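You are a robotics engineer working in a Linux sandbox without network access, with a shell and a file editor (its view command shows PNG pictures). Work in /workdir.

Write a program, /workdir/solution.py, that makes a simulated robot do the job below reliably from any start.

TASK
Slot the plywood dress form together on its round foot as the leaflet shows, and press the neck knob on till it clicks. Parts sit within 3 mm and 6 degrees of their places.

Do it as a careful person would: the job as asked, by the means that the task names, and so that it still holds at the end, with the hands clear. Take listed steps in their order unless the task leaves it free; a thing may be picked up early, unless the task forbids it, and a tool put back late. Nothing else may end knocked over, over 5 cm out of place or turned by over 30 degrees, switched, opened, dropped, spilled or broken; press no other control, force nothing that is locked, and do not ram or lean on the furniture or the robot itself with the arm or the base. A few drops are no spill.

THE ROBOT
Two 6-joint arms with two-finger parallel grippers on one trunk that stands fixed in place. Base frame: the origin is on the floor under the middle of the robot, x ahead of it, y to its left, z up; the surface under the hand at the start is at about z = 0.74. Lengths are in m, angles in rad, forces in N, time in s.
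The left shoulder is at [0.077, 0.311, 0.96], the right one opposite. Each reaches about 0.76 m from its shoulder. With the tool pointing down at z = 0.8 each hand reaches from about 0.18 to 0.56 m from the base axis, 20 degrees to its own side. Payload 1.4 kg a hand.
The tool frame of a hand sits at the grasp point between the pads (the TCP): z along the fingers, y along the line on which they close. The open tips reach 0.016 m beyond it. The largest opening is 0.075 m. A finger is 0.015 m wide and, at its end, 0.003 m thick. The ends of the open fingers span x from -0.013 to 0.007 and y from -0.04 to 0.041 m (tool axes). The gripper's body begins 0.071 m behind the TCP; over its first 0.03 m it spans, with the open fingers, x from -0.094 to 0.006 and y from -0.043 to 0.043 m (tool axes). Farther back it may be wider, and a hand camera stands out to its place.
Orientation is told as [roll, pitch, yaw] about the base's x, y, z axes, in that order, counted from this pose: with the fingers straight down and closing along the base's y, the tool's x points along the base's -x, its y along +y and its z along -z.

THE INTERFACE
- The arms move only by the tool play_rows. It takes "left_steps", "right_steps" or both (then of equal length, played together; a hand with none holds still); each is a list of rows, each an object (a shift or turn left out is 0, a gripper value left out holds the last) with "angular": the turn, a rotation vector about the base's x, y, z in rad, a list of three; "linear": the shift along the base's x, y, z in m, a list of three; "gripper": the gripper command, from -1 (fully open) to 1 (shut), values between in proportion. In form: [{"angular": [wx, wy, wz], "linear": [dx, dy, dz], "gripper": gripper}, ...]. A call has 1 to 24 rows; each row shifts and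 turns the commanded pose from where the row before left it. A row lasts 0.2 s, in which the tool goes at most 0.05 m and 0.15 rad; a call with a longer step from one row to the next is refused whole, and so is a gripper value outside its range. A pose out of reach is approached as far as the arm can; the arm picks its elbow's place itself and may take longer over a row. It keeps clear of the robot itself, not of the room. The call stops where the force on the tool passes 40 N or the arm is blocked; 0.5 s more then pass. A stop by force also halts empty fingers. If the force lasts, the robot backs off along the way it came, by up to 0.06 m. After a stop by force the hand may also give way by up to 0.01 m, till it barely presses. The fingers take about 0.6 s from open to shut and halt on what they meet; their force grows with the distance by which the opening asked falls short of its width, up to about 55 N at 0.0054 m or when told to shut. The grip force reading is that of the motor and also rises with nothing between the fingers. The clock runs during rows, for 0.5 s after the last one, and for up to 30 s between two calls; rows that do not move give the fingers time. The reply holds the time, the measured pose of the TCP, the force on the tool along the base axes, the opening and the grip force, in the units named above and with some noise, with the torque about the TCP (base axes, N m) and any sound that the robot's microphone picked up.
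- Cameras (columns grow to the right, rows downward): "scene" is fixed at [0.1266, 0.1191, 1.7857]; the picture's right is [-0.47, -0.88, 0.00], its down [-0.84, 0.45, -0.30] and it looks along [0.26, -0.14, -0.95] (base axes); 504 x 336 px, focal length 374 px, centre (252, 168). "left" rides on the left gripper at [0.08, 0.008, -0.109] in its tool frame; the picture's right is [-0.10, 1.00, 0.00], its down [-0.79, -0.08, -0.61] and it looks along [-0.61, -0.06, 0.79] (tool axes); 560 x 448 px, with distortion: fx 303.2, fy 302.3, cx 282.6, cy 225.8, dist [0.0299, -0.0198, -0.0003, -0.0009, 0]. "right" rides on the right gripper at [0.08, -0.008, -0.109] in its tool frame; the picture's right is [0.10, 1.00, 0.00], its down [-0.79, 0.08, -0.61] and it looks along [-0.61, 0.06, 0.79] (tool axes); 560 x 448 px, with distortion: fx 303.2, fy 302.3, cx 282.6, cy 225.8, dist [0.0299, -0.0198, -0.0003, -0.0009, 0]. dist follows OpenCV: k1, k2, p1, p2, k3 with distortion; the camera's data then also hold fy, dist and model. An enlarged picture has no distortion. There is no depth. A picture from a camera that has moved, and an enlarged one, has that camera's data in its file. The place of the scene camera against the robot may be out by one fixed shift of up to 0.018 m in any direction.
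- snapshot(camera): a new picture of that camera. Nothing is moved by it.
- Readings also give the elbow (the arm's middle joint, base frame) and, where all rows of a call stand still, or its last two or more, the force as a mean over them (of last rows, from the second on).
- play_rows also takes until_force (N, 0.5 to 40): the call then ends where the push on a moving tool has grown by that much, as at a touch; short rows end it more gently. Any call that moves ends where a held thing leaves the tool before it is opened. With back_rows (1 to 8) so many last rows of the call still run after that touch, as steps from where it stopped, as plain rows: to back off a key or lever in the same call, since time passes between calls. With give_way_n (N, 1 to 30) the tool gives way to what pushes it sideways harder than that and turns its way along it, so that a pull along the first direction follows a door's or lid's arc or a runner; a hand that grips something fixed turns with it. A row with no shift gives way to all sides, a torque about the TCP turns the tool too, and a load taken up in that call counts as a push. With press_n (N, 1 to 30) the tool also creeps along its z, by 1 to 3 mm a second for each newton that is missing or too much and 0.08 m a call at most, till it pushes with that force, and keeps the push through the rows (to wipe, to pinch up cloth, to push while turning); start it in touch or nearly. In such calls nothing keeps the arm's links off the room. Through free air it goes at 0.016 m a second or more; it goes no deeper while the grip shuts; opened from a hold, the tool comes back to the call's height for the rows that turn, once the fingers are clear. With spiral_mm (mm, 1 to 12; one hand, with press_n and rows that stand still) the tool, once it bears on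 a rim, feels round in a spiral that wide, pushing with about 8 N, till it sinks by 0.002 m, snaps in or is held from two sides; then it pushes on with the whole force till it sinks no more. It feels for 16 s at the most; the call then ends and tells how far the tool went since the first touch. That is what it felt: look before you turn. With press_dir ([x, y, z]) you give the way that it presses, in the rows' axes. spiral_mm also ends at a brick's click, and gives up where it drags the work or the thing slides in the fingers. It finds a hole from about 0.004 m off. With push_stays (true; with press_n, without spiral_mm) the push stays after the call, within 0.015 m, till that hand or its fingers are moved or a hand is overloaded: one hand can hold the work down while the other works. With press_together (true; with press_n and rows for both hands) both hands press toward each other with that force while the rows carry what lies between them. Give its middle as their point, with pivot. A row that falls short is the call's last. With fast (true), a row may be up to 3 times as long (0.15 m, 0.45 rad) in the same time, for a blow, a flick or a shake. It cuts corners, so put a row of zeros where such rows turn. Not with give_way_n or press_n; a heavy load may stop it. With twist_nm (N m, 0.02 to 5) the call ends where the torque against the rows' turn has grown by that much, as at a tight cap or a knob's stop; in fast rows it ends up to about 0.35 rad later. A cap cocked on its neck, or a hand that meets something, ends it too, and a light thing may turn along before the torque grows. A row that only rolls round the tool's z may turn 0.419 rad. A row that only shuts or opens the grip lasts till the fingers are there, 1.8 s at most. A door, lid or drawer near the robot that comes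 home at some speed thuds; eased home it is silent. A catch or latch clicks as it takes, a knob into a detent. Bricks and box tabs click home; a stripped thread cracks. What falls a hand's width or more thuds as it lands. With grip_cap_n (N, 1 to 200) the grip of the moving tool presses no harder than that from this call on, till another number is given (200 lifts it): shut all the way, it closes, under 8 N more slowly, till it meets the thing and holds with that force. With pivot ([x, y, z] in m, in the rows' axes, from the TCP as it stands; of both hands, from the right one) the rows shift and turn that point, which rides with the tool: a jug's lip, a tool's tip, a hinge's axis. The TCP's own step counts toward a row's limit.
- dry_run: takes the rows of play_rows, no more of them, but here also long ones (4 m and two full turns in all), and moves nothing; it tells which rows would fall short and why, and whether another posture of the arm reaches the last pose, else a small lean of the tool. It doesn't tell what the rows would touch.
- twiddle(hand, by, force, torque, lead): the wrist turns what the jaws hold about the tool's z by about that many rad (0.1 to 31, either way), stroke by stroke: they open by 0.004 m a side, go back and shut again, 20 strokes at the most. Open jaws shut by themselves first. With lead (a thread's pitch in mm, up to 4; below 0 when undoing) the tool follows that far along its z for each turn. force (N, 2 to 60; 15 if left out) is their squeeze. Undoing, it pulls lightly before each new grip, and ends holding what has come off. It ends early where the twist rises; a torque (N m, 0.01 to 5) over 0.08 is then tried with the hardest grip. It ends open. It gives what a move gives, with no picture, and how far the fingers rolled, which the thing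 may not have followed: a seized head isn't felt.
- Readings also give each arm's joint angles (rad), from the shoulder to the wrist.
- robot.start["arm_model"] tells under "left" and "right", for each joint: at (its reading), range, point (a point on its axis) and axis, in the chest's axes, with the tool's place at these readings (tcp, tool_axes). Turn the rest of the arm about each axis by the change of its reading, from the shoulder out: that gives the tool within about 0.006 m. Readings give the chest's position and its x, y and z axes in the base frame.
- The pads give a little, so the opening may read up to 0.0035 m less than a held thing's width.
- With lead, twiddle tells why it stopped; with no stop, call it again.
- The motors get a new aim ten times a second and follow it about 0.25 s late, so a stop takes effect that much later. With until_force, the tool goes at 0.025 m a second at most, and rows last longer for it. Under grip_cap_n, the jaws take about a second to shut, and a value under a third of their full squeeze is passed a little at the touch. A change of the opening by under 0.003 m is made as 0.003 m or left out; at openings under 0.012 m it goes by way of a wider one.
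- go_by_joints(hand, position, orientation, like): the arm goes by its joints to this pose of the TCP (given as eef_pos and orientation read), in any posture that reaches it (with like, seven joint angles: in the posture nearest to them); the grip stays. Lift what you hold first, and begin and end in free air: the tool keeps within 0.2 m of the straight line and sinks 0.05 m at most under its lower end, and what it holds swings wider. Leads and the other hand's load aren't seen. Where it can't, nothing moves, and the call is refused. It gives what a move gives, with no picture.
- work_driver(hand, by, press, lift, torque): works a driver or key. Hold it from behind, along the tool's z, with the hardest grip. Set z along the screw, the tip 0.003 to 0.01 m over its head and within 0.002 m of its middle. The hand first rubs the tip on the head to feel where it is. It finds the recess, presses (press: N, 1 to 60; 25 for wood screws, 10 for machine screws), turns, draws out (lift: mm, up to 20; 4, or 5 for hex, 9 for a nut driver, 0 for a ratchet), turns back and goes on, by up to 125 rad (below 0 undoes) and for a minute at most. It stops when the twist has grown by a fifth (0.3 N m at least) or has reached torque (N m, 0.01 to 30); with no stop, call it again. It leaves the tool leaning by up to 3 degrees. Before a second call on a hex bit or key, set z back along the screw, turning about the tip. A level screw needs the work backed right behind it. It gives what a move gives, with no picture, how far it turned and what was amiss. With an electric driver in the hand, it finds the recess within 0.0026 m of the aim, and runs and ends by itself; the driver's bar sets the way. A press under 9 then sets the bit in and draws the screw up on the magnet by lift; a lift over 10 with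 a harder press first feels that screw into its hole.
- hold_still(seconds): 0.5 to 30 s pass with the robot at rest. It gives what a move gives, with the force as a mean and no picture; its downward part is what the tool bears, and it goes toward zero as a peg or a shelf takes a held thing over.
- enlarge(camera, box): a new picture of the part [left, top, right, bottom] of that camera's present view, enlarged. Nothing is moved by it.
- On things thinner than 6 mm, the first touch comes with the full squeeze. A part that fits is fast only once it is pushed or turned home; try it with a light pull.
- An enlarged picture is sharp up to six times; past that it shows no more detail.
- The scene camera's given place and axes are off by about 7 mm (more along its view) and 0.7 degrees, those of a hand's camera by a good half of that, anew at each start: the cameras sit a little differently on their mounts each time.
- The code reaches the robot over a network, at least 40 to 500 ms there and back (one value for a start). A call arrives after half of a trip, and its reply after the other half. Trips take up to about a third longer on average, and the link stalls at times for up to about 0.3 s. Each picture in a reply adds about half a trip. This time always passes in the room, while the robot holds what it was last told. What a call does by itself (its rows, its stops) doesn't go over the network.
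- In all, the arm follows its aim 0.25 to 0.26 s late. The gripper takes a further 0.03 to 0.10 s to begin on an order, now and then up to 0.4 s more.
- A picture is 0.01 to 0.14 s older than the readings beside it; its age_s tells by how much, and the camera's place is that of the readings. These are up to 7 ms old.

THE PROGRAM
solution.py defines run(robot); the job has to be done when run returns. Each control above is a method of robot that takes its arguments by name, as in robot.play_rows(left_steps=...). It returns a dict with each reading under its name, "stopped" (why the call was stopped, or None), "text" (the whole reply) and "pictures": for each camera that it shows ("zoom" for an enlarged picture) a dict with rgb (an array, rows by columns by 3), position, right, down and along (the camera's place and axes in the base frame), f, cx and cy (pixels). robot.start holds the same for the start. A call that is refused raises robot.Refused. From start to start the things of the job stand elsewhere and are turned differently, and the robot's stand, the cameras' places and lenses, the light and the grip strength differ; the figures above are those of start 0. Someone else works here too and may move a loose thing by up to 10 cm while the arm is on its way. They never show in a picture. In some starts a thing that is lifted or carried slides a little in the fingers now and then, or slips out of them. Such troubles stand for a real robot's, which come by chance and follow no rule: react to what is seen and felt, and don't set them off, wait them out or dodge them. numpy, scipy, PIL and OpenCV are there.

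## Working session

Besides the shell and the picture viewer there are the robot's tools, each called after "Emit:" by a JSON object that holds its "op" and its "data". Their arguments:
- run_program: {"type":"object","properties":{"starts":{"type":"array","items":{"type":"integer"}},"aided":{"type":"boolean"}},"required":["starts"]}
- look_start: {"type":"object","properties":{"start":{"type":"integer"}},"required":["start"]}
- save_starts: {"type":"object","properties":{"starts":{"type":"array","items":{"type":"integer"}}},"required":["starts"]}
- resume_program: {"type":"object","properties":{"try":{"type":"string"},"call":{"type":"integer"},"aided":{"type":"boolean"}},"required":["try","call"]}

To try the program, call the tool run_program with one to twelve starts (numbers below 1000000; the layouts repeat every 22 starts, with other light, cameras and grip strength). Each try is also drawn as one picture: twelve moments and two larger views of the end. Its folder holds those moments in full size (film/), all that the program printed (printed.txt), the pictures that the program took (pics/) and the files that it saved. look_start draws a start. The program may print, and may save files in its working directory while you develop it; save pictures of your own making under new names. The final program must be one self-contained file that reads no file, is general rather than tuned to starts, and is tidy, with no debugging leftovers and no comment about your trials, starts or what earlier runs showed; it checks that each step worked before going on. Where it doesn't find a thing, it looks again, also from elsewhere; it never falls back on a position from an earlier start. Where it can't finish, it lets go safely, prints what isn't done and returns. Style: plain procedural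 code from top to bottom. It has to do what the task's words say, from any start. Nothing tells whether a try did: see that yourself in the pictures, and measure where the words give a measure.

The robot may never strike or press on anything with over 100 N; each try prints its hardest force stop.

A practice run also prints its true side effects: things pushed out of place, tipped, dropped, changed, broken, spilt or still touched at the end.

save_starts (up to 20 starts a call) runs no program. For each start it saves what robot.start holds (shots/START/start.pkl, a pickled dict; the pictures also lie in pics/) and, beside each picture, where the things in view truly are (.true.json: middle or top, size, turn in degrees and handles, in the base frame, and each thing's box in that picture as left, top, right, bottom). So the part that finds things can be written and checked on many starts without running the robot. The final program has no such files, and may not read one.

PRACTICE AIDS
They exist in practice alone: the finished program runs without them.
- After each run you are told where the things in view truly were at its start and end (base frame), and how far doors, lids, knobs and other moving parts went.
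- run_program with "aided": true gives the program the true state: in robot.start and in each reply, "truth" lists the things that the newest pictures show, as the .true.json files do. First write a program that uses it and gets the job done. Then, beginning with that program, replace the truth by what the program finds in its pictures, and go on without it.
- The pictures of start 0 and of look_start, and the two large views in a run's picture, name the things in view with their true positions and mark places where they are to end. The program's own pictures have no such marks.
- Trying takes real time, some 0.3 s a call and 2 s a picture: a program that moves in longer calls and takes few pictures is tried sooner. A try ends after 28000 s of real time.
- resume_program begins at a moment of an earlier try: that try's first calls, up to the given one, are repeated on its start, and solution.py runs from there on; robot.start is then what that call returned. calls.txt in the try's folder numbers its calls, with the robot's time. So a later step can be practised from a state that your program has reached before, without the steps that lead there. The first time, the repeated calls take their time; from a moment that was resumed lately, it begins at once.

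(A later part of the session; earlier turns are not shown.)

Emit:
{"op": "run_program", "data": {"starts": [92000,92001,92002,92003,92004,92005,92006,92007,92008,92009,92010,92011]}}

```text
start 92000: the program ran to its end; ended at 756 s after 478 calls; force stops 0; side effects: none; picture: runs/054_start92000/film.png
truly, at the start (base frame, m): weighted round foot middle [0.576, 0.028, 0.751], turned -31.0 degrees; short skirt panel middle [0.469, 0.255, 0.799], turned -90.0 degrees; tall skirt panel middle [0.624, 0.256, 0.811], turned -90.0 degrees; wide bodice panel middle [0.548, 0.305, 0.792], turned -90.0 degrees; narrow bodice panel middle [0.549, 0.204, 0.78], turned -90.0 degrees; large hoop middle [0.61, -0.215, 0.758], turned -90.0 degrees; middle hoop middle [0.47, -0.267, 0.758], turned -90.0 degrees; small hoop middle [0.5, -0.14, 0.758], turned -90.0 degrees; neck knob middle [0.411, -0.115, 0.761], turned -156.0 degrees; cardboard base middle [0.54, -0.424, 0.745], turned 94.0 degrees; dress panel board middle [0.529, 0.255, 0.75], turned -90.0 degrees
truly, at the end (base frame, m): weighted round foot middle [0.578, 0.029, 0.751], turned -58.0 degrees; short skirt panel middle [0.578, 0.029, 0.801], turned -148.0 degrees; tall skirt panel middle [0.578, 0.029, 0.813], turned -58.0 degrees; wide bodice panel middle [0.578, 0.028, 0.896], turned -148.0 degrees; narrow bodice panel middle [0.576, 0.031, 0.908], turned -58.0 degrees; large hoop middle [0.578, 0.028, 0.78], turned -105.0 degrees; middle hoop middle [0.578, 0.028, 0.806], turned -100.0 degrees; small hoop middle [0.578, 0.029, 0.83], turned -91.0 degrees; neck knob middle [0.578, 0.028, 0.941], turned -63.0 degrees; cardboard base middle [0.54, -0.424, 0.745],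 turned 94.0 degrees; dress panel board middle [0.529, 0.255, 0.75], turned -90.0 degrees; dress hoop board middle [0.54, -0.205, 0.748], turned -90.0 degrees
done: the knob has clicked

start 92001: the program ran to its end; ended at 982 s after 621 calls; force stops 0; side effects: none; picture: runs/054_start92001/film.png
truly, at the start (base frame, m): weighted round foot middle [0.586, 0.057, 0.751], turned 4.0 degrees; short skirt panel middle [0.445, 0.296, 0.799], turned -90.0 degrees; tall skirt panel middle [0.6, 0.295, 0.811], turned -90.0 degrees; wide bodice panel middle [0.526, 0.345, 0.792], turned -90.0 degrees; narrow bodice panel middle [0.525, 0.244, 0.78], turned -90.0 degrees; large hoop middle [0.61, -0.215, 0.758], turned -90.0 degrees; middle hoop middle [0.47, -0.267, 0.758], turned -90.0 degrees; small hoop middle [0.5, -0.14, 0.758], turned -90.0 degrees; neck knob middle [0.386, -0.134, 0.757], turned 8.0 degrees; dress hoop board middle [0.54, -0.205, 0.748], turned -90.0 degrees; dress panel board middle [0.505, 0.295, 0.75], turned -90.0 degrees
truly, at the end (base frame, m): weighted round foot middle [0.585, 0.056, 0.751], turned 14.0 degrees; short skirt panel middle [0.585, 0.056, 0.801], turned -75.0 degrees; tall skirt panel middle [0.585, 0.056, 0.813], turned -165.0 degrees; wide bodice panel middle [0.585, 0.056, 0.896], turned -76.0 degrees; narrow bodice panel middle [0.588, 0.057, 0.908], turned -166.0 degrees; large hoop middle [0.585, 0.056, 0.78], turned -48.0 degrees; middle hoop middle [0.585, 0.056, 0.806], turned 97.0 degrees; small hoop middle [0.586, 0.056, 0.83], turned -64.0 degrees; neck knob middle [0.585, 0.056, 0.941], turned -177.0 degrees; dress panel board middle [0.505, 0.295, 0.75], turned -90.0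 degrees; cardboard base middle [0.562, -0.449, 0.745], turned 102.0 degrees; dress hoop board middle [0.54, -0.205, 0.748], turned -90.0 degrees
setback: the knob is not where it was
done: the knob has clicked

start 92002: the program ran to its end; ended at 735 s after 454 calls; force stops 0; side effects: none; picture: runs/054_start92002/film.png
truly, at the start (base frame, m): weighted round foot middle [0.527, 0.034, 0.751], turned 111.0 degrees; short skirt panel middle [0.461, 0.29, 0.799], turned -97.0 degrees; tall skirt panel middle [0.615, 0.272, 0.811], turned -97.0 degrees; wide bodice panel middle [0.546, 0.33, 0.792], turned -97.0 degrees; narrow bodice panel middle [0.534, 0.229, 0.78], turned -97.0 degrees; large hoop middle [0.61, -0.215, 0.758], turned -90.0 degrees; middle hoop middle [0.47, -0.267, 0.758], turned -90.0 degrees; small hoop middle [0.5, -0.14, 0.758], turned -90.0 degrees; neck knob middle [0.407, -0.038, 0.753], turned -33.0 degrees; dress hoop board middle [0.54, -0.205, 0.748], turned -90.0 degrees; dress panel board middle [0.52, 0.283, 0.75], turned -97.0 degrees
truly, at the end (base frame, m): weighted round foot middle [0.528, 0.035, 0.751], turned 109.0 degrees; short skirt panel middle [0.529, 0.035, 0.801], turned -161.0 degrees; tall skirt panel middle [0.529, 0.035, 0.813], turned -71.0 degrees; wide bodice panel middle [0.529, 0.035, 0.896], turned -160.0 degrees; narrow bodice panel middle [0.528, 0.039, 0.908], turned -70.0 degrees; large hoop middle [0.529, 0.036, 0.78], turned -38.0 degrees; middle hoop middle [0.528, 0.034, 0.806], turned -118.0 degrees; small hoop middle [0.529, 0.035, 0.83], turned -33.0 degrees; neck knob middle [0.529, 0.035, 0.941], turned -62.0 degrees; dress panel board middle [0.52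, 0.283, 0.75], turned -97.0 degrees; cardboard base middle [0.616, -0.435, 0.745], turned 106.0 degrees; dress hoop board middle [0.54, -0.205, 0.748], turned -90.0 degrees
done: the knob has clicked

start 92003: the program ran to its end; ended at 758 s after 508 calls; force stops 0; side effects: none; picture: runs/054_start92003/film.png
truly, at the start (base frame, m): weighted round foot middle [0.583, 0.029, 0.751], turned -174.0 degrees; short skirt panel middle [0.449, 0.27, 0.799], turned -91.0 degrees; tall skirt panel middle [0.604, 0.267, 0.811], turned -91.0 degrees; wide bodice panel middle [0.53, 0.318, 0.792], turned -91.0 degrees; narrow bodice panel middle [0.528, 0.217, 0.78], turned -91.0 degrees; large hoop middle [0.618, -0.218, 0.758], turned -91.0 degrees; middle hoop middle [0.477, -0.268, 0.758], turned -91.0 degrees; small hoop middle [0.509, -0.142, 0.758], turned -91.0 degrees; neck knob middle [0.396, -0.119, 0.757], turned -169.0 degrees; dress panel board middle [0.509, 0.269, 0.75], turned -91.0 degrees; dress hoop board middle [0.548, -0.207, 0.748], turned -91.0 degrees
truly, at the end (base frame, m): weighted round foot middle [0.584, 0.029, 0.751], turned -164.0 degrees; short skirt panel middle [0.585, 0.029, 0.801], turned -74.0 degrees; tall skirt panel middle [0.585, 0.029, 0.813], turned -164.0 degrees; wide bodice panel middle [0.585, 0.029, 0.896], turned -73.0 degrees; narrow bodice panel middle [0.589, 0.03, 0.908], turned -163.0 degrees; large hoop middle [0.585, 0.03, 0.78], turned -46.0 degrees; middle hoop middle [0.585, 0.029, 0.806], turned -35.0 degrees; small hoop middle [0.585, 0.03, 0.83], turned -46.0 degrees; neck knob middle [0.585, 0.029, 0.941], turned -47.0 degrees; dress panel board middle [0.509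, 0.269, 0.75], turned -91.0 degrees; cardboard base middle [0.557, -0.443, 0.745], turned 100.0 degrees; dress hoop board middle [0.548, -0.207, 0.748], turned -91.0 degrees
done: the knob has clicked

start 92004: the program ran to its end; ended at 822 s after 515 calls; force stops 0; side effects: none; picture: runs/054_start92004/film.png
truly, at the start (base frame, m): weighted round foot middle [0.468, 0.034, 0.751], turned 66.0 degrees; short skirt panel middle [0.46, 0.296, 0.799], turned -95.0 degrees; tall skirt panel middle [0.615, 0.282, 0.811], turned -95.0 degrees; wide bodice panel middle [0.544, 0.339, 0.792], turned -95.0 degrees; narrow bodice panel middle [0.536, 0.238, 0.78], turned -95.0 degrees; large hoop middle [0.615, -0.21, 0.758], turned -91.0 degrees; middle hoop middle [0.474, -0.261, 0.758], turned -91.0 degrees; small hoop middle [0.506, -0.134, 0.758], turned -91.0 degrees; neck knob middle [0.547, -0.323, 0.761], turned -170.0 degrees; dress panel board middle [0.52, 0.291, 0.75], turned -95.0 degrees; cardboard base middle [0.566, -0.428, 0.745], turned 91.0 degrees
truly, at the end (base frame, m): weighted round foot middle [0.469, 0.033, 0.751], turned 84.0 degrees; short skirt panel middle [0.469, 0.033, 0.801], turned -96.0 degrees; tall skirt panel middle [0.47, 0.033, 0.813], turned 174.0 degrees; wide bodice panel middle [0.47, 0.033, 0.896], turned -96.0 degrees; narrow bodice panel middle [0.474, 0.033, 0.908], turned 174.0 degrees; large hoop middle [0.471, 0.034, 0.78], turned -74.0 degrees; middle hoop middle [0.47, 0.033, 0.806], turned 101.0 degrees; small hoop middle [0.469, 0.033, 0.83], turned -44.0 degrees; neck knob middle [0.47, 0.033, 0.941], turned -135.0 degrees; dress panel board middle [0.52, 0.291, 0.75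], turned -95.0 degrees; cardboard base middle [0.566, -0.428, 0.745], turned 91.0 degrees; dress hoop board middle [0.545, -0.2, 0.748], turned -91.0 degrees
done: the knob has clicked

start 92005: the program ran to its end; ended at 777 s after 511 calls; force stops 0; side effects: none; picture: runs/054_start92005/film.png
truly, at the start (base frame, m): weighted round foot middle [0.498, 0.056, 0.751], turned 1.0 degrees; short skirt panel middle [0.47, 0.281, 0.799], turned -93.0 degrees; tall skirt panel middle [0.625, 0.272, 0.811], turned -93.0 degrees; wide bodice panel middle [0.553, 0.327, 0.792], turned -93.0 degrees; narrow bodice panel middle [0.547, 0.225, 0.78], turned -93.0 degrees; large hoop middle [0.6, -0.214, 0.758], turned -91.0 degrees; middle hoop middle [0.459, -0.264, 0.758], turned -91.0 degrees; small hoop middle [0.491, -0.137, 0.758], turned -91.0 degrees; neck knob middle [0.564, -0.043, 0.753], turned 168.0 degrees; dress hoop board middle [0.53, -0.203, 0.748], turned -91.0 degrees; dress panel board middle [0.53, 0.278, 0.75], turned -93.0 degrees; cardboard base middle [0.507, -0.444, 0.745], turned 97.0 degrees
truly, at the end (base frame, m): weighted round foot middle [0.498, 0.056, 0.751], turned 1.0 degrees; short skirt panel middle [0.498, 0.057, 0.801], turned -89.0 degrees; tall skirt panel middle [0.498, 0.056, 0.813], turned -179.0 degrees; wide bodice panel middle [0.498, 0.056, 0.896], turned -89.0 degrees; narrow bodice panel middle [0.502, 0.056, 0.908], turned -179.0 degrees; large hoop middle [0.498, 0.057, 0.78], turned -61.0 degrees; middle hoop middle [0.498, 0.057, 0.806], turned -51.0 degrees; small hoop middle [0.499, 0.057, 0.83], turned -47.0 degrees; neck knob middle [0.498, 0.056, 0.942], turned 75.0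 degrees; cardboard base middle [0.507, -0.444, 0.745], turned 97.0 degrees; dress panel board middle [0.53, 0.278, 0.75], turned -94.0 degrees; dress hoop board middle [0.53, -0.203, 0.748], turned -91.0 degrees
done: the knob has clicked

start 92006: the program ran to its end; ended at 678 s after 428 calls; force stops 0; side effects: none; picture: runs/054_start92006/film.png
truly, at the start (base frame, m): weighted round foot middle [0.538, 0.026, 0.751], turned -83.0 degrees; short skirt panel middle [0.438, 0.265, 0.799], turned -81.0 degrees; tall skirt panel middle [0.591, 0.29, 0.811], turned -81.0 degrees; wide bodice panel middle [0.508, 0.327, 0.792], turned -81.0 degrees; narrow bodice panel middle [0.525, 0.227, 0.78], turned -81.0 degrees; large hoop middle [0.618, -0.216, 0.758], turned -91.0 degrees; middle hoop middle [0.478, -0.267, 0.758], turned -91.0 degrees; small hoop middle [0.509, -0.14, 0.758], turned -91.0 degrees; neck knob middle [0.465, -0.198, 0.761], turned -95.0 degrees; cardboard base middle [0.496, -0.439, 0.745], turned 89.0 degrees; dress panel board middle [0.497, 0.275, 0.75], turned -81.0 degrees; dress hoop board middle [0.548, -0.206, 0.748], turned -91.0 degrees
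truly, at the end (base frame, m): weighted round foot middle [0.538, 0.026, 0.751], turned -83.0 degrees; short skirt panel middle [0.538, 0.026, 0.801], turned -83.0 degrees; tall skirt panel middle [0.538, 0.026, 0.813], turned -173.0 degrees; wide bodice panel middle [0.538, 0.026, 0.896], turned -83.0 degrees; narrow bodice panel middle [0.542, 0.026, 0.908], turned -173.0 degrees; large hoop middle [0.537, 0.027, 0.78], turned -117.0 degrees; middle hoop middle [0.538, 0.026, 0.806], turned -26.0 degrees; small hoop middle [0.538, 0.027, 0.83], turned -46.0 degrees; neck knob middle [0.538, 0.026, 0.941], turned -131.0 degrees; cardboard base middle [0.496, -0.439, 0.745], turned 89.0 degrees; dress panel board middle [0.496, 0.275, 0.75], turned -81.0 degrees; dress hoop board middle [0.548, -0.206, 0.748], turned -91.0 degrees
done: the knob has clicked

start 92007: the program ran to its end; ended at 862 s after 518 calls; force stops 0; side effects: none; picture: runs/054_start92007/film.png
truly, at the start (base frame, m): weighted round foot middle [0.466, 0.088, 0.751], turned 70.0 degrees; short skirt panel middle [0.474, 0.344, 0.799], turned -101.0 degrees; tall skirt panel middle [0.626, 0.313, 0.811], turned -101.0 degrees; wide bodice panel middle [0.562, 0.377, 0.792], turned -101.0 degrees; narrow bodice panel middle [0.542, 0.278, 0.78], turned -101.0 degrees; large hoop middle [0.61, -0.165, 0.758], turned -90.0 degrees; middle hoop middle [0.47, -0.217, 0.758], turned -90.0 degrees; small hoop middle [0.5, -0.09, 0.758], turned -90.0 degrees; neck knob middle [0.444, -0.017, 0.757], turned 72.0 degrees; dress panel board middle [0.533, 0.332, 0.75], turned -101.0 degrees; cardboard base middle [0.578, -0.387, 0.745], turned 81.0 degrees; dress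 hoop board middle [0.54, -0.155, 0.748], turned -90.0 degrees
truly, at the end (base frame, m): weighted round foot middle [0.468, 0.087, 0.751], turned 89.0 degrees; short skirt panel middle [0.468, 0.087, 0.801], turned -91.0 degrees; tall skirt panel middle [0.468, 0.087, 0.813], turned 179.0 degrees; wide bodice panel middle [0.467, 0.087, 0.896], turned -91.0 degrees; narrow bodice panel middle [0.471, 0.088, 0.908], turned 179.0 degrees; large hoop middle [0.468, 0.087, 0.78], turned -74.0 degrees; middle hoop middle [0.467, 0.086, 0.806], turned 36.0 degrees; small hoop middle [0.468, 0.087, 0.83], turned -44.0 degrees; neck knob middle [0.467, 0.087, 0.942], turned 35.0 degrees; dress panel board middle [0.532, 0.332, 0.75], turned -101.0 degrees; cardboard base middle [0.578, -0.387, 0.745], turned 81.0 degrees; dress hoop board middle [0.54, -0.155, 0.748], turned -90.0 degrees
done: the knob has clicked

start 92008: the program ran to its end; ended at 735 s after 502 calls; force stops 0; side effects: none; picture: runs/054_start92008/film.png
truly, at the start (base frame, m): weighted round foot middle [0.578, 0.062, 0.751], turned 7.0 degrees; short skirt panel middle [0.442, 0.299, 0.799], turned -84.0 degrees; tall skirt panel middle [0.596, 0.316, 0.811], turned -84.0 degrees; wide bodice panel middle [0.516, 0.358, 0.792], turned -84.0 degrees; narrow bodice panel middle [0.527, 0.257, 0.78], turned -84.0 degrees; large hoop middle [0.61, -0.165, 0.758], turned -90.0 degrees; middle hoop middle [0.47, -0.217, 0.758], turned -90.0 degrees; small hoop middle [0.5, -0.09, 0.758], turned -90.0 degrees; neck knob middle [0.551, -0.274, 0.761], turned 84.0 degrees; dress hoop board middle [0.54, -0.155, 0.748], turned -90.0 degrees; dress panel board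 middle [0.502, 0.306, 0.75], turned -84.0 degrees; cardboard base middle [0.575, -0.398, 0.745], turned 71.0 degrees
truly, at the end (base frame, m): weighted round foot middle [0.58, 0.061, 0.751], turned 17.0 degrees; short skirt panel middle [0.58, 0.061, 0.801], turned -73.0 degrees; tall skirt panel middle [0.58, 0.061, 0.813], turned -163.0 degrees; wide bodice panel middle [0.58, 0.061, 0.896], turned -72.0 degrees; narrow bodice panel middle [0.584, 0.062, 0.908], turned -162.0 degrees; large hoop middle [0.58, 0.061, 0.78], turned -45.0 degrees; middle hoop middle [0.58, 0.062, 0.806], turned -35.0 degrees; small hoop middle [0.581, 0.062, 0.83], turned -105.0 degrees; neck knob middle [0.58, 0.06, 0.941], turned 110.0 degrees; dress panel board middle [0.501, 0.306, 0.75], turned -84.0 degrees; cardboard base middle [0.575, -0.398, 0.745], turned 71.0 degrees; dress hoop board middle [0.54, -0.155, 0.748], turned -90.0 degrees
done: the knob has clicked

start 92009: the program ran to its end; ended at 896 s after 564 calls; force stops 0; side effects: none; picture: runs/054_start92009/film.png
truly, at the start (base frame, m): weighted round foot middle [0.565, -0.014, 0.751], turned -140.0 degrees; short skirt panel middle [0.467, 0.247, 0.799], turned -91.0 degrees; tall skirt panel middle [0.622, 0.243, 0.811], turned -91.0 degrees; wide bodice panel middle [0.548, 0.295, 0.792], turned -91.0 degrees; narrow bodice panel middle [0.546, 0.193, 0.78], turned -91.0 degrees; large hoop middle [0.61, -0.265, 0.758], turned -90.0 degrees; middle hoop middle [0.47, -0.317, 0.758], turned -90.0 degrees; small hoop middle [0.5, -0.19, 0.758], turned -90.0 degrees; neck knob middle [0.566, -0.375, 0.761], turned -32.0 degrees; dress hoop board middle [0.54,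 -0.255, 0.748], turned -90.0 degrees; dress panel board middle [0.527, 0.245, 0.75], turned -91.0 degrees; cardboard base middle [0.522, -0.496, 0.745], turned 78.0 degrees
truly, at the end (base frame, m): weighted round foot middle [0.571, -0.013, 0.751], turned -166.0 degrees; short skirt panel middle [0.57, -0.014, 0.801], turned -166.0 degrees; tall skirt panel middle [0.571, -0.014, 0.813], turned -76.0 degrees; wide bodice panel middle [0.571, -0.014, 0.896], turned -166.0 degrees; narrow bodice panel middle [0.57, -0.011, 0.908], turned -76.0 degrees; large hoop middle [0.57, -0.014, 0.78], turned -54.0 degrees; middle hoop middle [0.57, -0.015, 0.806], turned -109.0 degrees; small hoop middle [0.571, -0.014, 0.83], turned -54.0 degrees; neck knob middle [0.571, -0.014, 0.941], turned 13.0 degrees; cardboard base middle [0.522, -0.496, 0.745], turned 78.0 degrees; dress panel board middle [0.527, 0.245, 0.75], turned -91.0 degrees; dress hoop board middle [0.54, -0.255, 0.748], turned -90.0 degrees
setback: there is no way to take the knob
done: the knob has clicked

start 92010: the program ran to its end; ended at 720 s after 466 calls; force stops 0; side effects: none; picture: runs/054_start92010/film.png
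truly, at the start (base frame, m): weighted round foot middle [0.461, 0.086, 0.751], turned 167.0 degrees; short skirt panel middle [0.456, 0.322, 0.799], turned -89.0 degrees; tall skirt panel middle [0.611, 0.323, 0.811], turned -89.0 degrees; wide bodice panel middle [0.536, 0.373, 0.792], turned -89.0 degrees; narrow bodice panel middle [0.537, 0.271, 0.78], turned -89.0 degrees; large hoop middle [0.61, -0.165, 0.758], turned -90.0 degrees; middle hoop middle [0.47, -0.217, 0.758], turned -90.0 degrees; small hoop middle [0.5, -0.09, 0.758], turned -90.0 degrees; neck knob middle [0.441, 0.007, 0.753], turned 156.0 degrees; dress hoop board middle [0.54, -0.155, 0.748], turned -90.0 degrees; dress panel board middle [0.516, 0.322, 0.75], turned -89.0 degrees
truly, at the end (base frame, m): weighted round foot middle [0.462, 0.085, 0.751], turned 177.0 degrees; short skirt panel middle [0.462, 0.085, 0.801], turned -93.0 degrees; tall skirt panel middle [0.462, 0.085, 0.813], turned 177.0 degrees; wide bodice panel middle [0.462, 0.085, 0.896], turned -93.0 degrees; narrow bodice panel middle [0.466, 0.085, 0.908], turned 177.0 degrees; large hoop middle [0.462, 0.085, 0.78], turned -65.0 degrees; middle hoop middle [0.462, 0.085, 0.806], turned 35.0 degrees; small hoop middle [0.462, 0.086, 0.83], turned -36.0 degrees; neck knob middle [0.462, 0.085, 0.941], turned 38.0 degrees; cardboard base middle [0.516, -0.401, 0.745], turned 75.0 degrees; dress panel board middle [0.516, 0.322, 0.75], turned -90.0 degrees; dress hoop board middle [0.54, -0.155, 0.748], turned -90.0 degrees
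done: the knob has clicked

start 92011: the program ran to its end; ended at 858 s after 543 calls; force stops 0; side effects: none; picture: runs/054_start92011/film.png
truly, at the start (base frame, m): weighted round foot middle [0.487, 0.07, 0.751], turned 27.0 degrees; short skirt panel middle [0.448, 0.314, 0.799], turned -73.0 degrees; tall skirt panel middle [0.597, 0.358, 0.811], turned -73.0 degrees; wide bodice panel middle [0.511, 0.385, 0.792], turned -73.0 degrees; narrow bodice panel middle [0.54, 0.287, 0.78], turned -73.0 degrees; large hoop middle [0.622, -0.167, 0.758], turned -90.0 degrees; middle hoop middle [0.482, -0.219, 0.758], turned -90.0 degrees; small hoop middle [0.512, -0.092, 0.758], turned -90.0 degrees; neck knob middle [0.363, -0.184, 0.753], turned 105.0 degrees; cardboard base middle [0.539, -0.407, 0.745], turned 101.0 degrees; dress panel board middle [0.506, 0.331, 0.75], turned -73.0 degrees
truly, at the end (base frame, m): weighted round foot middle [0.488, 0.071, 0.751], turned 25.0 degrees; short skirt panel middle [0.488, 0.071, 0.801], turned -155.0 degrees; tall skirt panel middle [0.488, 0.071, 0.813], turned -64.0 degrees; wide bodice panel middle [0.488, 0.071, 0.896], turned -154.0 degrees; narrow bodice panel middle [0.487, 0.074, 0.908], turned -65.0 degrees; large hoop middle [0.488, 0.071, 0.78], turned -32.0 degrees; middle hoop middle [0.488, 0.07, 0.806], turned -102.0 degrees; small hoop middle [0.488, 0.071, 0.83], turned -23.0 degrees; neck knob middle [0.488, 0.071, 0.941], turned 144.0 degrees; dress panel board middle [0.506, 0.331, 0.75], turned -73.0 degrees; cardboard base middle [0.539, -0.407, 0.745], turned 101.0 degrees; dress hoop board middle [0.552, -0.157, 0.748], turned -90.0 degrees
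done: the knob has clicked
```

View /workdir/runs/054_start92009/film.png

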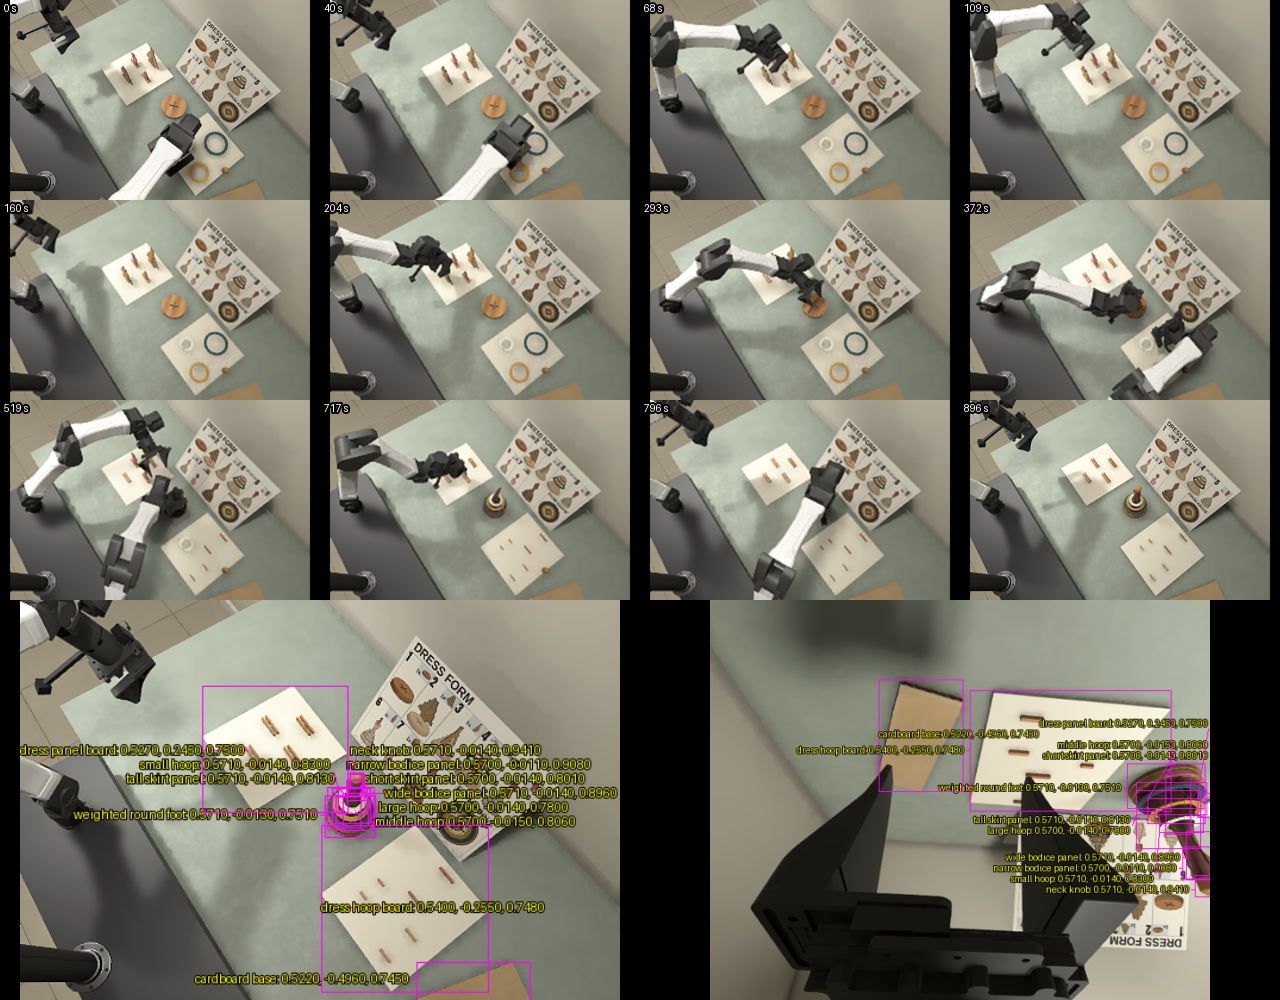

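```bash
cd /workdir; ls runs/054_start92009 runs/054_start92009/film; cat runs/054_start92009/printed.txt; head -60 runs/054_start92009/calls.txt | cut -c1-200
```

```text
runs/054_start92009:
calls.txt
film
film.png
pics
printed.txt
solution.py

runs/054_start92009/film:
00_0s.png
01_40s.png
02_68s.png
03_109s.png
04_160s.png
05_204s.png
06_293s.png
07_372s.png
08_519s.png
09_717s.png
10_796s.png
11_896s.png
setback: there is no way to take the knob
done: the knob has clicked
1 0.6 s dry_run
2 5.7 s play_rows
3 6.0 s dry_run
4 7.9 s play_rows
5 8.1 s dry_run
6 13.6 s play_rows
7 15.5 s play_rows
8 15.7 s enlarge
9 18.9 s enlarge
10 20.9 s enlarge
11 22.8 s enlarge
12 25.0 s dry_run
13 28.7 s play_rows
14 28.9 s enlarge
15 31.0 s dry_run
16 34.9 s play_rows
17 35.1 s dry_run
18 40.0 s play_rows
19 40.2 s enlarge
20 41.6 s dry_run
21 46.5 s play_rows
22 46.8 s dry_run
23 51.1 s play_rows
24 51.3 s enlarge
25 52.4 s enlarge
26 53.7 s dry_run
27 58.0 s play_rows
28 61.5 s play_rows
29 62.4 s play_rows
30 62.7 s dry_run
31 68.0 s play_rows
32 68.2 s enlarge
33 68.8 s dry_run
34 74.2 s play_rows
35 74.5 s dry_run
36 80.0 s play_rows
37 81.7 s play_rows
38 82.0 s enlarge
39 82.5 s dry_run
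40 88.0 s play_rows
41 89.7 s play_rows
42 90.0 s dry_run
43 95.5 s play_rows
44 97.4 s play_rows
45 97.6 s enlarge
46 98.4 s dry_run
47 103.3 s play_rows
48 103.5 s enlarge
49 104.5 s enlarge
50 105.4 s dry_run
51 107.5 s play_rows
52 107.7 s enlarge
53 108.8 s enlarge
54 109.5 s enlarge
55 110.1 s enlarge
56 111.1 s dry_run
57 113.0 s play_rows
58 113.2 s enlarge
59 114.3 s enlarge
60 115.1 s dry_run
```

Emit:
{"op": "run_program", "data": {"starts": [92012,92013,92014,92015,92016,92017,92018,92019,92020,92021]}}

```text
start 92012: the program ran to its end; ended at 798 s after 535 calls; force stops 0; side effects: none; picture: runs/055_start92012/film.png
truly, at the start (base frame, m): weighted round foot middle [0.518, 0.025, 0.751], turned -72.0 degrees; short skirt panel middle [0.455, 0.262, 0.799], turned -91.0 degrees; tall skirt panel middle [0.61, 0.258, 0.811], turned -91.0 degrees; wide bodice panel middle [0.536, 0.31, 0.792], turned -91.0 degrees; narrow bodice panel middle [0.534, 0.208, 0.78], turned -91.0 degrees; large hoop middle [0.61, -0.215, 0.758], turned -90.0 degrees; middle hoop middle [0.47, -0.267, 0.758], turned -90.0 degrees; small hoop middle [0.5, -0.14, 0.758], turned -90.0 degrees; neck knob middle [0.554, -0.306, 0.761], turned 139.0 degrees; cardboard base middle [0.498, -0.429, 0.745], turned 100.0 degrees; dress panel board middle [0.515, 0.26, 0.75], turned -91.0 degrees; dress hoop board middle [0.54, -0.205, 0.748], turned -90.0 degrees
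truly, at the end (base frame, m): weighted round foot middle [0.518, 0.025, 0.751], turned -72.0 degrees; short skirt panel middle [0.518, 0.025, 0.801], turned -162.0 degrees; tall skirt panel middle [0.518, 0.025, 0.813], turned -72.0 degrees; wide bodice panel middle [0.518, 0.025, 0.896], turned -162.0 degrees; narrow bodice panel middle [0.517, 0.028, 0.908], turned -73.0 degrees; large hoop middle [0.517, 0.024, 0.78], turned -34.0 degrees; middle hoop middle [0.517, 0.025, 0.806], turned -15.0 degrees; small hoop middle [0.518, 0.026, 0.83], turned -35.0 degrees; neck knob middle [0.518, 0.025, 0.941], turned 133.0 degrees; cardboard base middle [0.498, -0.429, 0.745], turned 100.0 degrees; dress panel board middle [0.514, 0.26, 0.75], turned -91.0 degrees; dress hoop board middle [0.54, -0.205, 0.748], turned -90.0 degrees
setback: there is no way to take the knob
done: the knob has clicked

start 92013: the program ran to its end; ended at 812 s after 507 calls; force stops 0; side effects: none; picture: runs/055_start92013/film.png
truly, at the start (base frame, m): weighted round foot middle [0.476, 0.0, 0.751], turned -79.0 degrees; short skirt panel middle [0.457, 0.272, 0.799], turned -88.0 degrees; tall skirt panel middle [0.612, 0.277, 0.811], turned -88.0 degrees; wide bodice panel middle [0.535, 0.325, 0.792], turned -88.0 degrees; narrow bodice panel middle [0.539, 0.224, 0.78], turned -88.0 degrees; large hoop middle [0.616, -0.223, 0.758], turned -90.0 degrees; middle hoop middle [0.476, -0.274, 0.758], turned -90.0 degrees; small hoop middle [0.507, -0.147, 0.758], turned -90.0 degrees; neck knob middle [0.571, -0.311, 0.761], turned -125.0 degrees; cardboard base middle [0.503, -0.433, 0.745], turned 79.0 degrees; dress panel board middle [0.517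, 0.274, 0.75], turned -88.0 degrees; dress hoop board middle [0.546, -0.212, 0.748], turned -90.0 degrees
truly, at the end (base frame, m): weighted round foot middle [0.476, 0.0, 0.751], turned -79.0 degrees; short skirt panel middle [0.476, 0.0, 0.801], turned -169.0 degrees; tall skirt panel middle [0.476, 0.0, 0.813], turned -79.0 degrees; wide bodice panel middle [0.476, 0.0, 0.896], turned -170.0 degrees; narrow bodice panel middle [0.475, 0.003, 0.908], turned -80.0 degrees; large hoop middle [0.476, 0.0, 0.78], turned -26.0 degrees; middle hoop middle [0.476, -0.001, 0.806], turned -49.0 degrees; small hoop middle [0.477, 0.0, 0.83], turned -37.0 degrees; neck knob middle [0.475, 0.0, 0.941], turned -77.0 degrees; cardboard base middle [0.503, -0.433, 0.745], turned 79.0 degrees; dress panel board middle [0.517, 0.274, 0.75], turned -88.0 degrees; dress hoop board middle [0.546, -0.212, 0.748], turned -90.0 degrees
setback: the middle hoop slipped out of the fingers
done: the knob has clicked

start 92014: the program ran to its end; ended at 981 s after 614 calls; force stops 0; side effects: none; picture: runs/055_start92014/film.png
truly, at the start (base frame, m): weighted round foot middle [0.531, 0.041, 0.751], turned -117.0 degrees; short skirt panel middle [0.469, 0.301, 0.799], turned -100.0 degrees; tall skirt panel middle [0.622, 0.273, 0.811], turned -100.0 degrees; wide bodice panel middle [0.557, 0.336, 0.792], turned -100.0 degrees; narrow bodice panel middle [0.539, 0.236, 0.78], turned -100.0 degrees; large hoop middle [0.605, -0.212, 0.758], turned -89.0 degrees; middle hoop middle [0.466, -0.266, 0.758], turned -89.0 degrees; small hoop middle [0.494, -0.139, 0.758], turned -89.0 degrees; neck knob middle [0.362, -0.289, 0.753], turned -15.0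 degrees; dress panel board middle [0.528, 0.29, 0.75], turned -100.0 degrees; cardboard base middle [0.622, -0.46, 0.745], turned 95.0 degrees
truly, at the end (base frame, m): weighted round foot middle [0.535, 0.04, 0.751], turned -71.0 degrees; short skirt panel middle [0.535, 0.039, 0.801], turned -71.0 degrees; tall skirt panel middle [0.535, 0.039, 0.813], turned -161.0 degrees; wide bodice panel middle [0.535, 0.039, 0.896], turned -71.0 degrees; narrow bodice panel middle [0.538, 0.04, 0.908], turned -161.0 degrees; large hoop middle [0.535, 0.039, 0.78], turned -54.0 degrees; middle hoop middle [0.535, 0.039, 0.806], turned -30.0 degrees; small hoop middle [0.535, 0.039, 0.83], turned -54.0 degrees; neck knob middle [0.535, 0.039, 0.942], turned 62.0 degrees; dress panel board middle [0.528, 0.29, 0.75], turned -100.0 degrees; dress hoop board middle [0.535, -0.203, 0.748], turned -89.0 degrees; cardboard base middle [0.622, -0.46, 0.745], turned 95.0 degrees
done: the knob has clicked

start 92015: the program ran to its end; ended at 678 s after 428 calls; force stops 0; side effects: none; picture: runs/055_start92015/film.png
truly, at the start (base frame, m): weighted round foot middle [0.47, 0.026, 0.751], turned 142.0 degrees; short skirt panel middle [0.454, 0.255, 0.799], turned -91.0 degrees; tall skirt panel middle [0.609, 0.252, 0.811], turned -91.0 degrees; wide bodice panel middle [0.535, 0.304, 0.792], turned -91.0 degrees; narrow bodice panel middle [0.533, 0.202, 0.78], turned -91.0 degrees; large hoop middle [0.61, -0.215, 0.758], turned -90.0 degrees; middle hoop middle [0.47, -0.267, 0.758], turned -90.0 degrees; small hoop middle [0.5, -0.14, 0.758], turned -90.0 degrees; neck knob middle [0.588, -0.327, 0.761], turned -84.0 degrees; dress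 hoop board middle [0.54, -0.205, 0.748], turned -90.0 degrees; dress panel board middle [0.514, 0.254, 0.75], turned -91.0 degrees; cardboard base middle [0.584, -0.457, 0.745], turned 74.0 degrees
truly, at the end (base frame, m): weighted round foot middle [0.471, 0.026, 0.751], turned 120.0 degrees; short skirt panel middle [0.471, 0.025, 0.801], turned -151.0 degrees; tall skirt panel middle [0.471, 0.025, 0.813], turned -60.0 degrees; wide bodice panel middle [0.47, 0.026, 0.896], turned -151.0 degrees; narrow bodice panel middle [0.468, 0.029, 0.908], turned -61.0 degrees; large hoop middle [0.471, 0.025, 0.78], turned -3.0 degrees; middle hoop middle [0.471, 0.024, 0.806], turned -93.0 degrees; small hoop middle [0.471, 0.025, 0.83], turned -13.0 degrees; neck knob middle [0.47, 0.025, 0.941], turned 1.0 degrees; dress panel board middle [0.514, 0.254, 0.75], turned -91.0 degrees; cardboard base middle [0.584, -0.457, 0.745], turned 74.0 degrees; dress hoop board middle [0.54, -0.205, 0.748], turned -90.0 degrees
done: the knob has clicked

start 92016: the program ran to its end; ended at 642 s after 433 calls; force stops 0; side effects: none; picture: runs/055_start92016/film.png
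truly, at the start (base frame, m): weighted round foot middle [0.541, 0.037, 0.751], turned -66.0 degrees; short skirt panel middle [0.489, 0.301, 0.799], turned -92.0 degrees; tall skirt panel middle [0.644, 0.296, 0.811], turned -92.0 degrees; wide bodice panel middle [0.571, 0.348, 0.792], turned -92.0 degrees; narrow bodice panel middle [0.567, 0.247, 0.78], turned -92.0 degrees; large hoop middle [0.61, -0.215, 0.758], turned -90.0 degrees; middle hoop middle [0.47, -0.267, 0.758], turned -90.0 degrees; small hoop middle [0.5, -0.14, 0.758], turned -90.0 degrees; neck knob middle [0.413, -0.135, 0.761], turned 79.0 degrees; cardboard base middle [0.48, -0.423, 0.745], turned 89.0 degrees; dress hoop board middle [0.54, -0.205, 0.748], turned -90.0 degrees; dress panel board middle [0.549, 0.299, 0.75], turned -92.0 degrees
truly, at the end (base frame, m): weighted round foot middle [0.541, 0.038, 0.751], turned -66.0 degrees; short skirt panel middle [0.541, 0.038, 0.801], turned -156.0 degrees; tall skirt panel middle [0.541, 0.038, 0.813], turned -66.0 degrees; wide bodice panel middle [0.542, 0.038, 0.896], turned -156.0 degrees; narrow bodice panel middle [0.541, 0.041, 0.908], turned -67.0 degrees; large hoop middle [0.542, 0.038, 0.78], turned -44.0 degrees; middle hoop middle [0.541, 0.037, 0.806], turned -95.0 degrees; small hoop middle [0.541, 0.037, 0.83], turned -45.0 degrees; neck knob middle [0.542, 0.038, 0.941], turned 95.0 degrees; cardboard base middle [0.48, -0.423, 0.745], turned 89.0 degrees; dress panel board middle [0.548, 0.299, 0.75], turned -92.0 degrees; dress hoop board middle [0.54, -0.205, 0.748], turned -90.0 degrees
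done: the knob has clicked

start 92017: the program ran to its end; ended at 873 s after 467 calls; force stops 0; side effects: none; picture: runs/055_start92017/film.png
truly, at the start (base frame, m): weighted round foot middle [0.498, 0.033, 0.751], turned -30.0 degrees; short skirt panel middle [0.474, 0.296, 0.799], turned -95.0 degrees; tall skirt panel middle [0.629, 0.283, 0.811], turned -95.0 degrees; wide bodice panel middle [0.558, 0.339, 0.792], turned -95.0 degrees; narrow bodice panel middle [0.55, 0.238, 0.78], turned -95.0 degrees; large hoop middle [0.61, -0.215, 0.758], turned -90.0 degrees; middle hoop middle [0.47, -0.267, 0.758], turned -90.0 degrees; small hoop middle [0.5, -0.14, 0.758], turned -90.0 degrees; neck knob middle [0.327, -0.118, 0.753], turned -85.0 degrees; dress hoop board middle [0.54, -0.205, 0.748], turned -90.0 degrees; dress panel board middle [0.534, 0.291, 0.75], turned -95.0 degrees
truly, at the end (base frame, m): weighted round foot middle [0.499, 0.031, 0.751], turned -3.0 degrees; short skirt panel middle [0.499, 0.031, 0.801], turned -94.0 degrees; tall skirt panel middle [0.499, 0.031, 0.813], turned 176.0 degrees; wide bodice panel middle [0.498, 0.031, 0.896], turned -93.0 degrees; narrow bodice panel middle [0.502, 0.031, 0.908], turned 177.0 degrees; large hoop middle [0.499, 0.032, 0.78], turned -65.0 degrees; middle hoop middle [0.499, 0.031, 0.806], turned -55.0 degrees; small hoop middle [0.499, 0.032, 0.83], turned -46.0 degrees; neck knob middle [0.498, 0.032, 0.941], turned -119.0 degrees; dress panel board middle [0.533, 0.291, 0.75], turned -95.0 degrees; cardboard base middle [0.576, -0.457, 0.745], turned 61.0 degrees; dress hoop board middle [0.54, -0.205, 0.748], turned -90.0 degrees
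done: the knob has clicked

start 92018: the program ran to its end; ended at 884 s after 536 calls; force stops 0; side effects: none; picture: runs/055_start92018/film.png
truly, at the start (base frame, m): weighted round foot middle [0.516, 0.042, 0.751], turned 130.0 degrees; short skirt panel middle [0.476, 0.292, 0.799], turned -90.0 degrees; tall skirt panel middle [0.631, 0.292, 0.811], turned -90.0 degrees; wide bodice panel middle [0.556, 0.342, 0.792], turned -90.0 degrees; narrow bodice panel middle [0.556, 0.241, 0.78], turned -90.0 degrees; large hoop middle [0.61, -0.22, 0.758], turned -92.0 degrees; middle hoop middle [0.468, -0.267, 0.758], turned -92.0 degrees; small hoop middle [0.502, -0.141, 0.758], turned -92.0 degrees; neck knob middle [0.361, -0.235, 0.753], turned -76.0 degrees; dress hoop board middle [0.54, -0.207, 0.748], turned -92.0 degrees; dress panel board middle [0.536, 0.292, 0.75], turned -90.0 degrees
truly, at the end (base frame, m): weighted round foot middle [0.519, 0.043, 0.751], turned 120.0 degrees; short skirt panel middle [0.519, 0.043, 0.801], turned -149.0 degrees; tall skirt panel middle [0.519, 0.043, 0.813], turned -60.0 degrees; wide bodice panel middle [0.519, 0.043, 0.896], turned -150.0 degrees; narrow bodice panel middle [0.517, 0.046, 0.908], turned -60.0 degrees; large hoop middle [0.519, 0.042, 0.78], turned -32.0 degrees; middle hoop middle [0.519, 0.043, 0.806], turned -8.0 degrees; small hoop middle [0.52, 0.043, 0.83], turned -27.0 degrees; neck knob middle [0.519, 0.043, 0.942], turned 148.0 degrees; cardboard base middle [0.549, -0.461, 0.745], turned 77.0 degrees; dress panel board middle [0.535, 0.292, 0.75], turned -90.0 degrees; dress hoop board middle [0.54, -0.207, 0.748], turned -92.0 degrees
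done: the knob has clicked

start 92019: the program ran to its end; ended at 779 s after 464 calls; force stops 0; side effects: none; picture: runs/055_start92019/film.png
truly, at the start (base frame, m): weighted round foot middle [0.468, 0.153, 0.751], turned -106.0 degrees; short skirt panel middle [0.485, 0.387, 0.799], turned -91.0 degrees; tall skirt panel middle [0.64, 0.383, 0.811], turned -91.0 degrees; wide bodice panel middle [0.566, 0.435, 0.792], turned -91.0 degrees; narrow bodice panel middle [0.563, 0.334, 0.78], turned -91.0 degrees; large hoop middle [0.61, -0.115, 0.758], turned -90.0 degrees; middle hoop middle [0.47, -0.167, 0.758], turned -90.0 degrees; small hoop middle [0.5, -0.04, 0.758], turned -90.0 degrees; neck knob middle [0.408, -0.055, 0.761], turned 2.0 degrees; dress panel board middle [0.545, 0.386, 0.75], turned -91.0 degrees; cardboard base middle [0.618, -0.344, 0.745], turned 103.0 degrees
truly, at the end (base frame, m): weighted round foot middle [0.469, 0.151, 0.751], turned -88.0 degrees; short skirt panel middle [0.469, 0.151, 0.801], turned -88.0 degrees; tall skirt panel middle [0.469, 0.151, 0.813], turned -177.0 degrees; wide bodice panel middle [0.469, 0.151, 0.896], turned -86.0 degrees; narrow bodice panel middle [0.473, 0.151, 0.908], turned -176.0 degrees; large hoop middle [0.47, 0.151, 0.78], turned -65.0 degrees; middle hoop middle [0.469, 0.151, 0.806], turned -49.0 degrees; small hoop middle [0.47, 0.151, 0.83], turned -129.0 degrees; neck knob middle [0.469, 0.151, 0.941], turned 30.0 degrees; dress panel board middle [0.544, 0.386, 0.75], turned -92.0 degrees; cardboard base middle [0.618, -0.344, 0.745], turned 103.0 degrees
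done: the knob has clicked

start 92020: the program ran to its end; ended at 879 s after 537 calls; force stops 0; side effects: none; picture: runs/055_start92020/film.png
truly, at the start (base frame, m): weighted round foot middle [0.47, 0.014, 0.751], turned 9.0 degrees; short skirt panel middle [0.454, 0.269, 0.799], turned -92.0 degrees; tall skirt panel middle [0.609, 0.263, 0.811], turned -92.0 degrees; wide bodice panel middle [0.536, 0.316, 0.792], turned -92.0 degrees; narrow bodice panel middle [0.532, 0.215, 0.78], turned -92.0 degrees; large hoop middle [0.61, -0.215, 0.758], turned -90.0 degrees; middle hoop middle [0.47, -0.267, 0.758], turned -90.0 degrees; small hoop middle [0.5, -0.14, 0.758], turned -90.0 degrees; neck knob middle [0.405, -0.114, 0.761], turned 19.0 degrees; dress hoop board middle [0.54, -0.205, 0.748], turned -90.0 degrees; dress panel board middle [0.514, 0.267, 0.75], turned -92.0 degrees
truly, at the end (base frame, m): weighted round foot middle [0.47, 0.013, 0.751], turned 9.0 degrees; short skirt panel middle [0.47, 0.013, 0.801], turned -81.0 degrees; tall skirt panel middle [0.47, 0.013, 0.813], turned -171.0 degrees; wide bodice panel middle [0.47, 0.013, 0.896], turned -81.0 degrees; narrow bodice panel middle [0.474, 0.014, 0.908], turned -171.0 degrees; large hoop middle [0.47, 0.013, 0.78], turned -99.0 degrees; middle hoop middle [0.47, 0.014, 0.806], turned -32.0 degrees; small hoop middle [0.471, 0.013, 0.83], turned -48.0 degrees; neck knob middle [0.47, 0.013, 0.941], turned 0.0 degrees; dress panel board middle [0.514, 0.267, 0.75], turned -92.0 degrees; cardboard base middle [0.621, -0.436, 0.745], turned 95.0 degrees; dress hoop board middle [0.54, -0.205, 0.748], turned -90.0 degrees
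done: the knob has clicked

start 92021: the program ran to its end; ended at 924 s after 647 calls; force stops 0; side effects: none; picture: runs/055_start92021/film.png
truly, at the start (base frame, m): weighted round foot middle [0.522, 0.036, 0.751], turned -94.0 degrees; short skirt panel middle [0.471, 0.279, 0.799], turned -91.0 degrees; tall skirt panel middle [0.626, 0.277, 0.811], turned -91.0 degrees; wide bodice panel middle [0.552, 0.328, 0.792], turned -91.0 degrees; narrow bodice panel middle [0.55, 0.226, 0.78], turned -91.0 degrees; large hoop middle [0.61, -0.215, 0.758], turned -90.0 degrees; middle hoop middle [0.47, -0.267, 0.758], turned -90.0 degrees; small hoop middle [0.5, -0.14, 0.758], turned -90.0 degrees; neck knob middle [0.52, -0.081, 0.761], turned -90.0 degrees; cardboard base middle [0.566, -0.46, 0.745], turned 90.0 degrees; dress panel board middle [0.531, 0.278, 0.75], turned -91.0 degrees; dress hoop board middle [0.54, -0.205, 0.748], turned -90.0 degrees
truly, at the end (base frame, m): weighted round foot middle [0.522, 0.034, 0.751], turned -83.0 degrees; short skirt panel middle [0.523, 0.034, 0.801], turned -82.0 degrees; tall skirt panel middle [0.523, 0.034, 0.813], turned -172.0 degrees; wide bodice panel middle [0.522, 0.035, 0.896], turned -81.0 degrees; narrow bodice panel middle [0.526, 0.035, 0.908], turned -171.0 degrees; large hoop middle [0.522, 0.035, 0.78], turned -55.0 degrees; middle hoop middle [0.523, 0.034, 0.806], turned -50.0 degrees; small hoop middle [0.523, 0.035, 0.83], turned -35.0 degrees; neck knob middle [0.522, 0.035, 0.941], turned -75.0 degrees; cardboard base middle [0.566, -0.46, 0.745], turned 90.0 degrees; dress panel board middle [0.531, 0.278, 0.75], turned -91.0 degrees; dress hoop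 board middle [0.54, -0.205, 0.748], turned -90.0 degrees
setback: the tall skirt would not go into its seat
done: the knob has clicked
```

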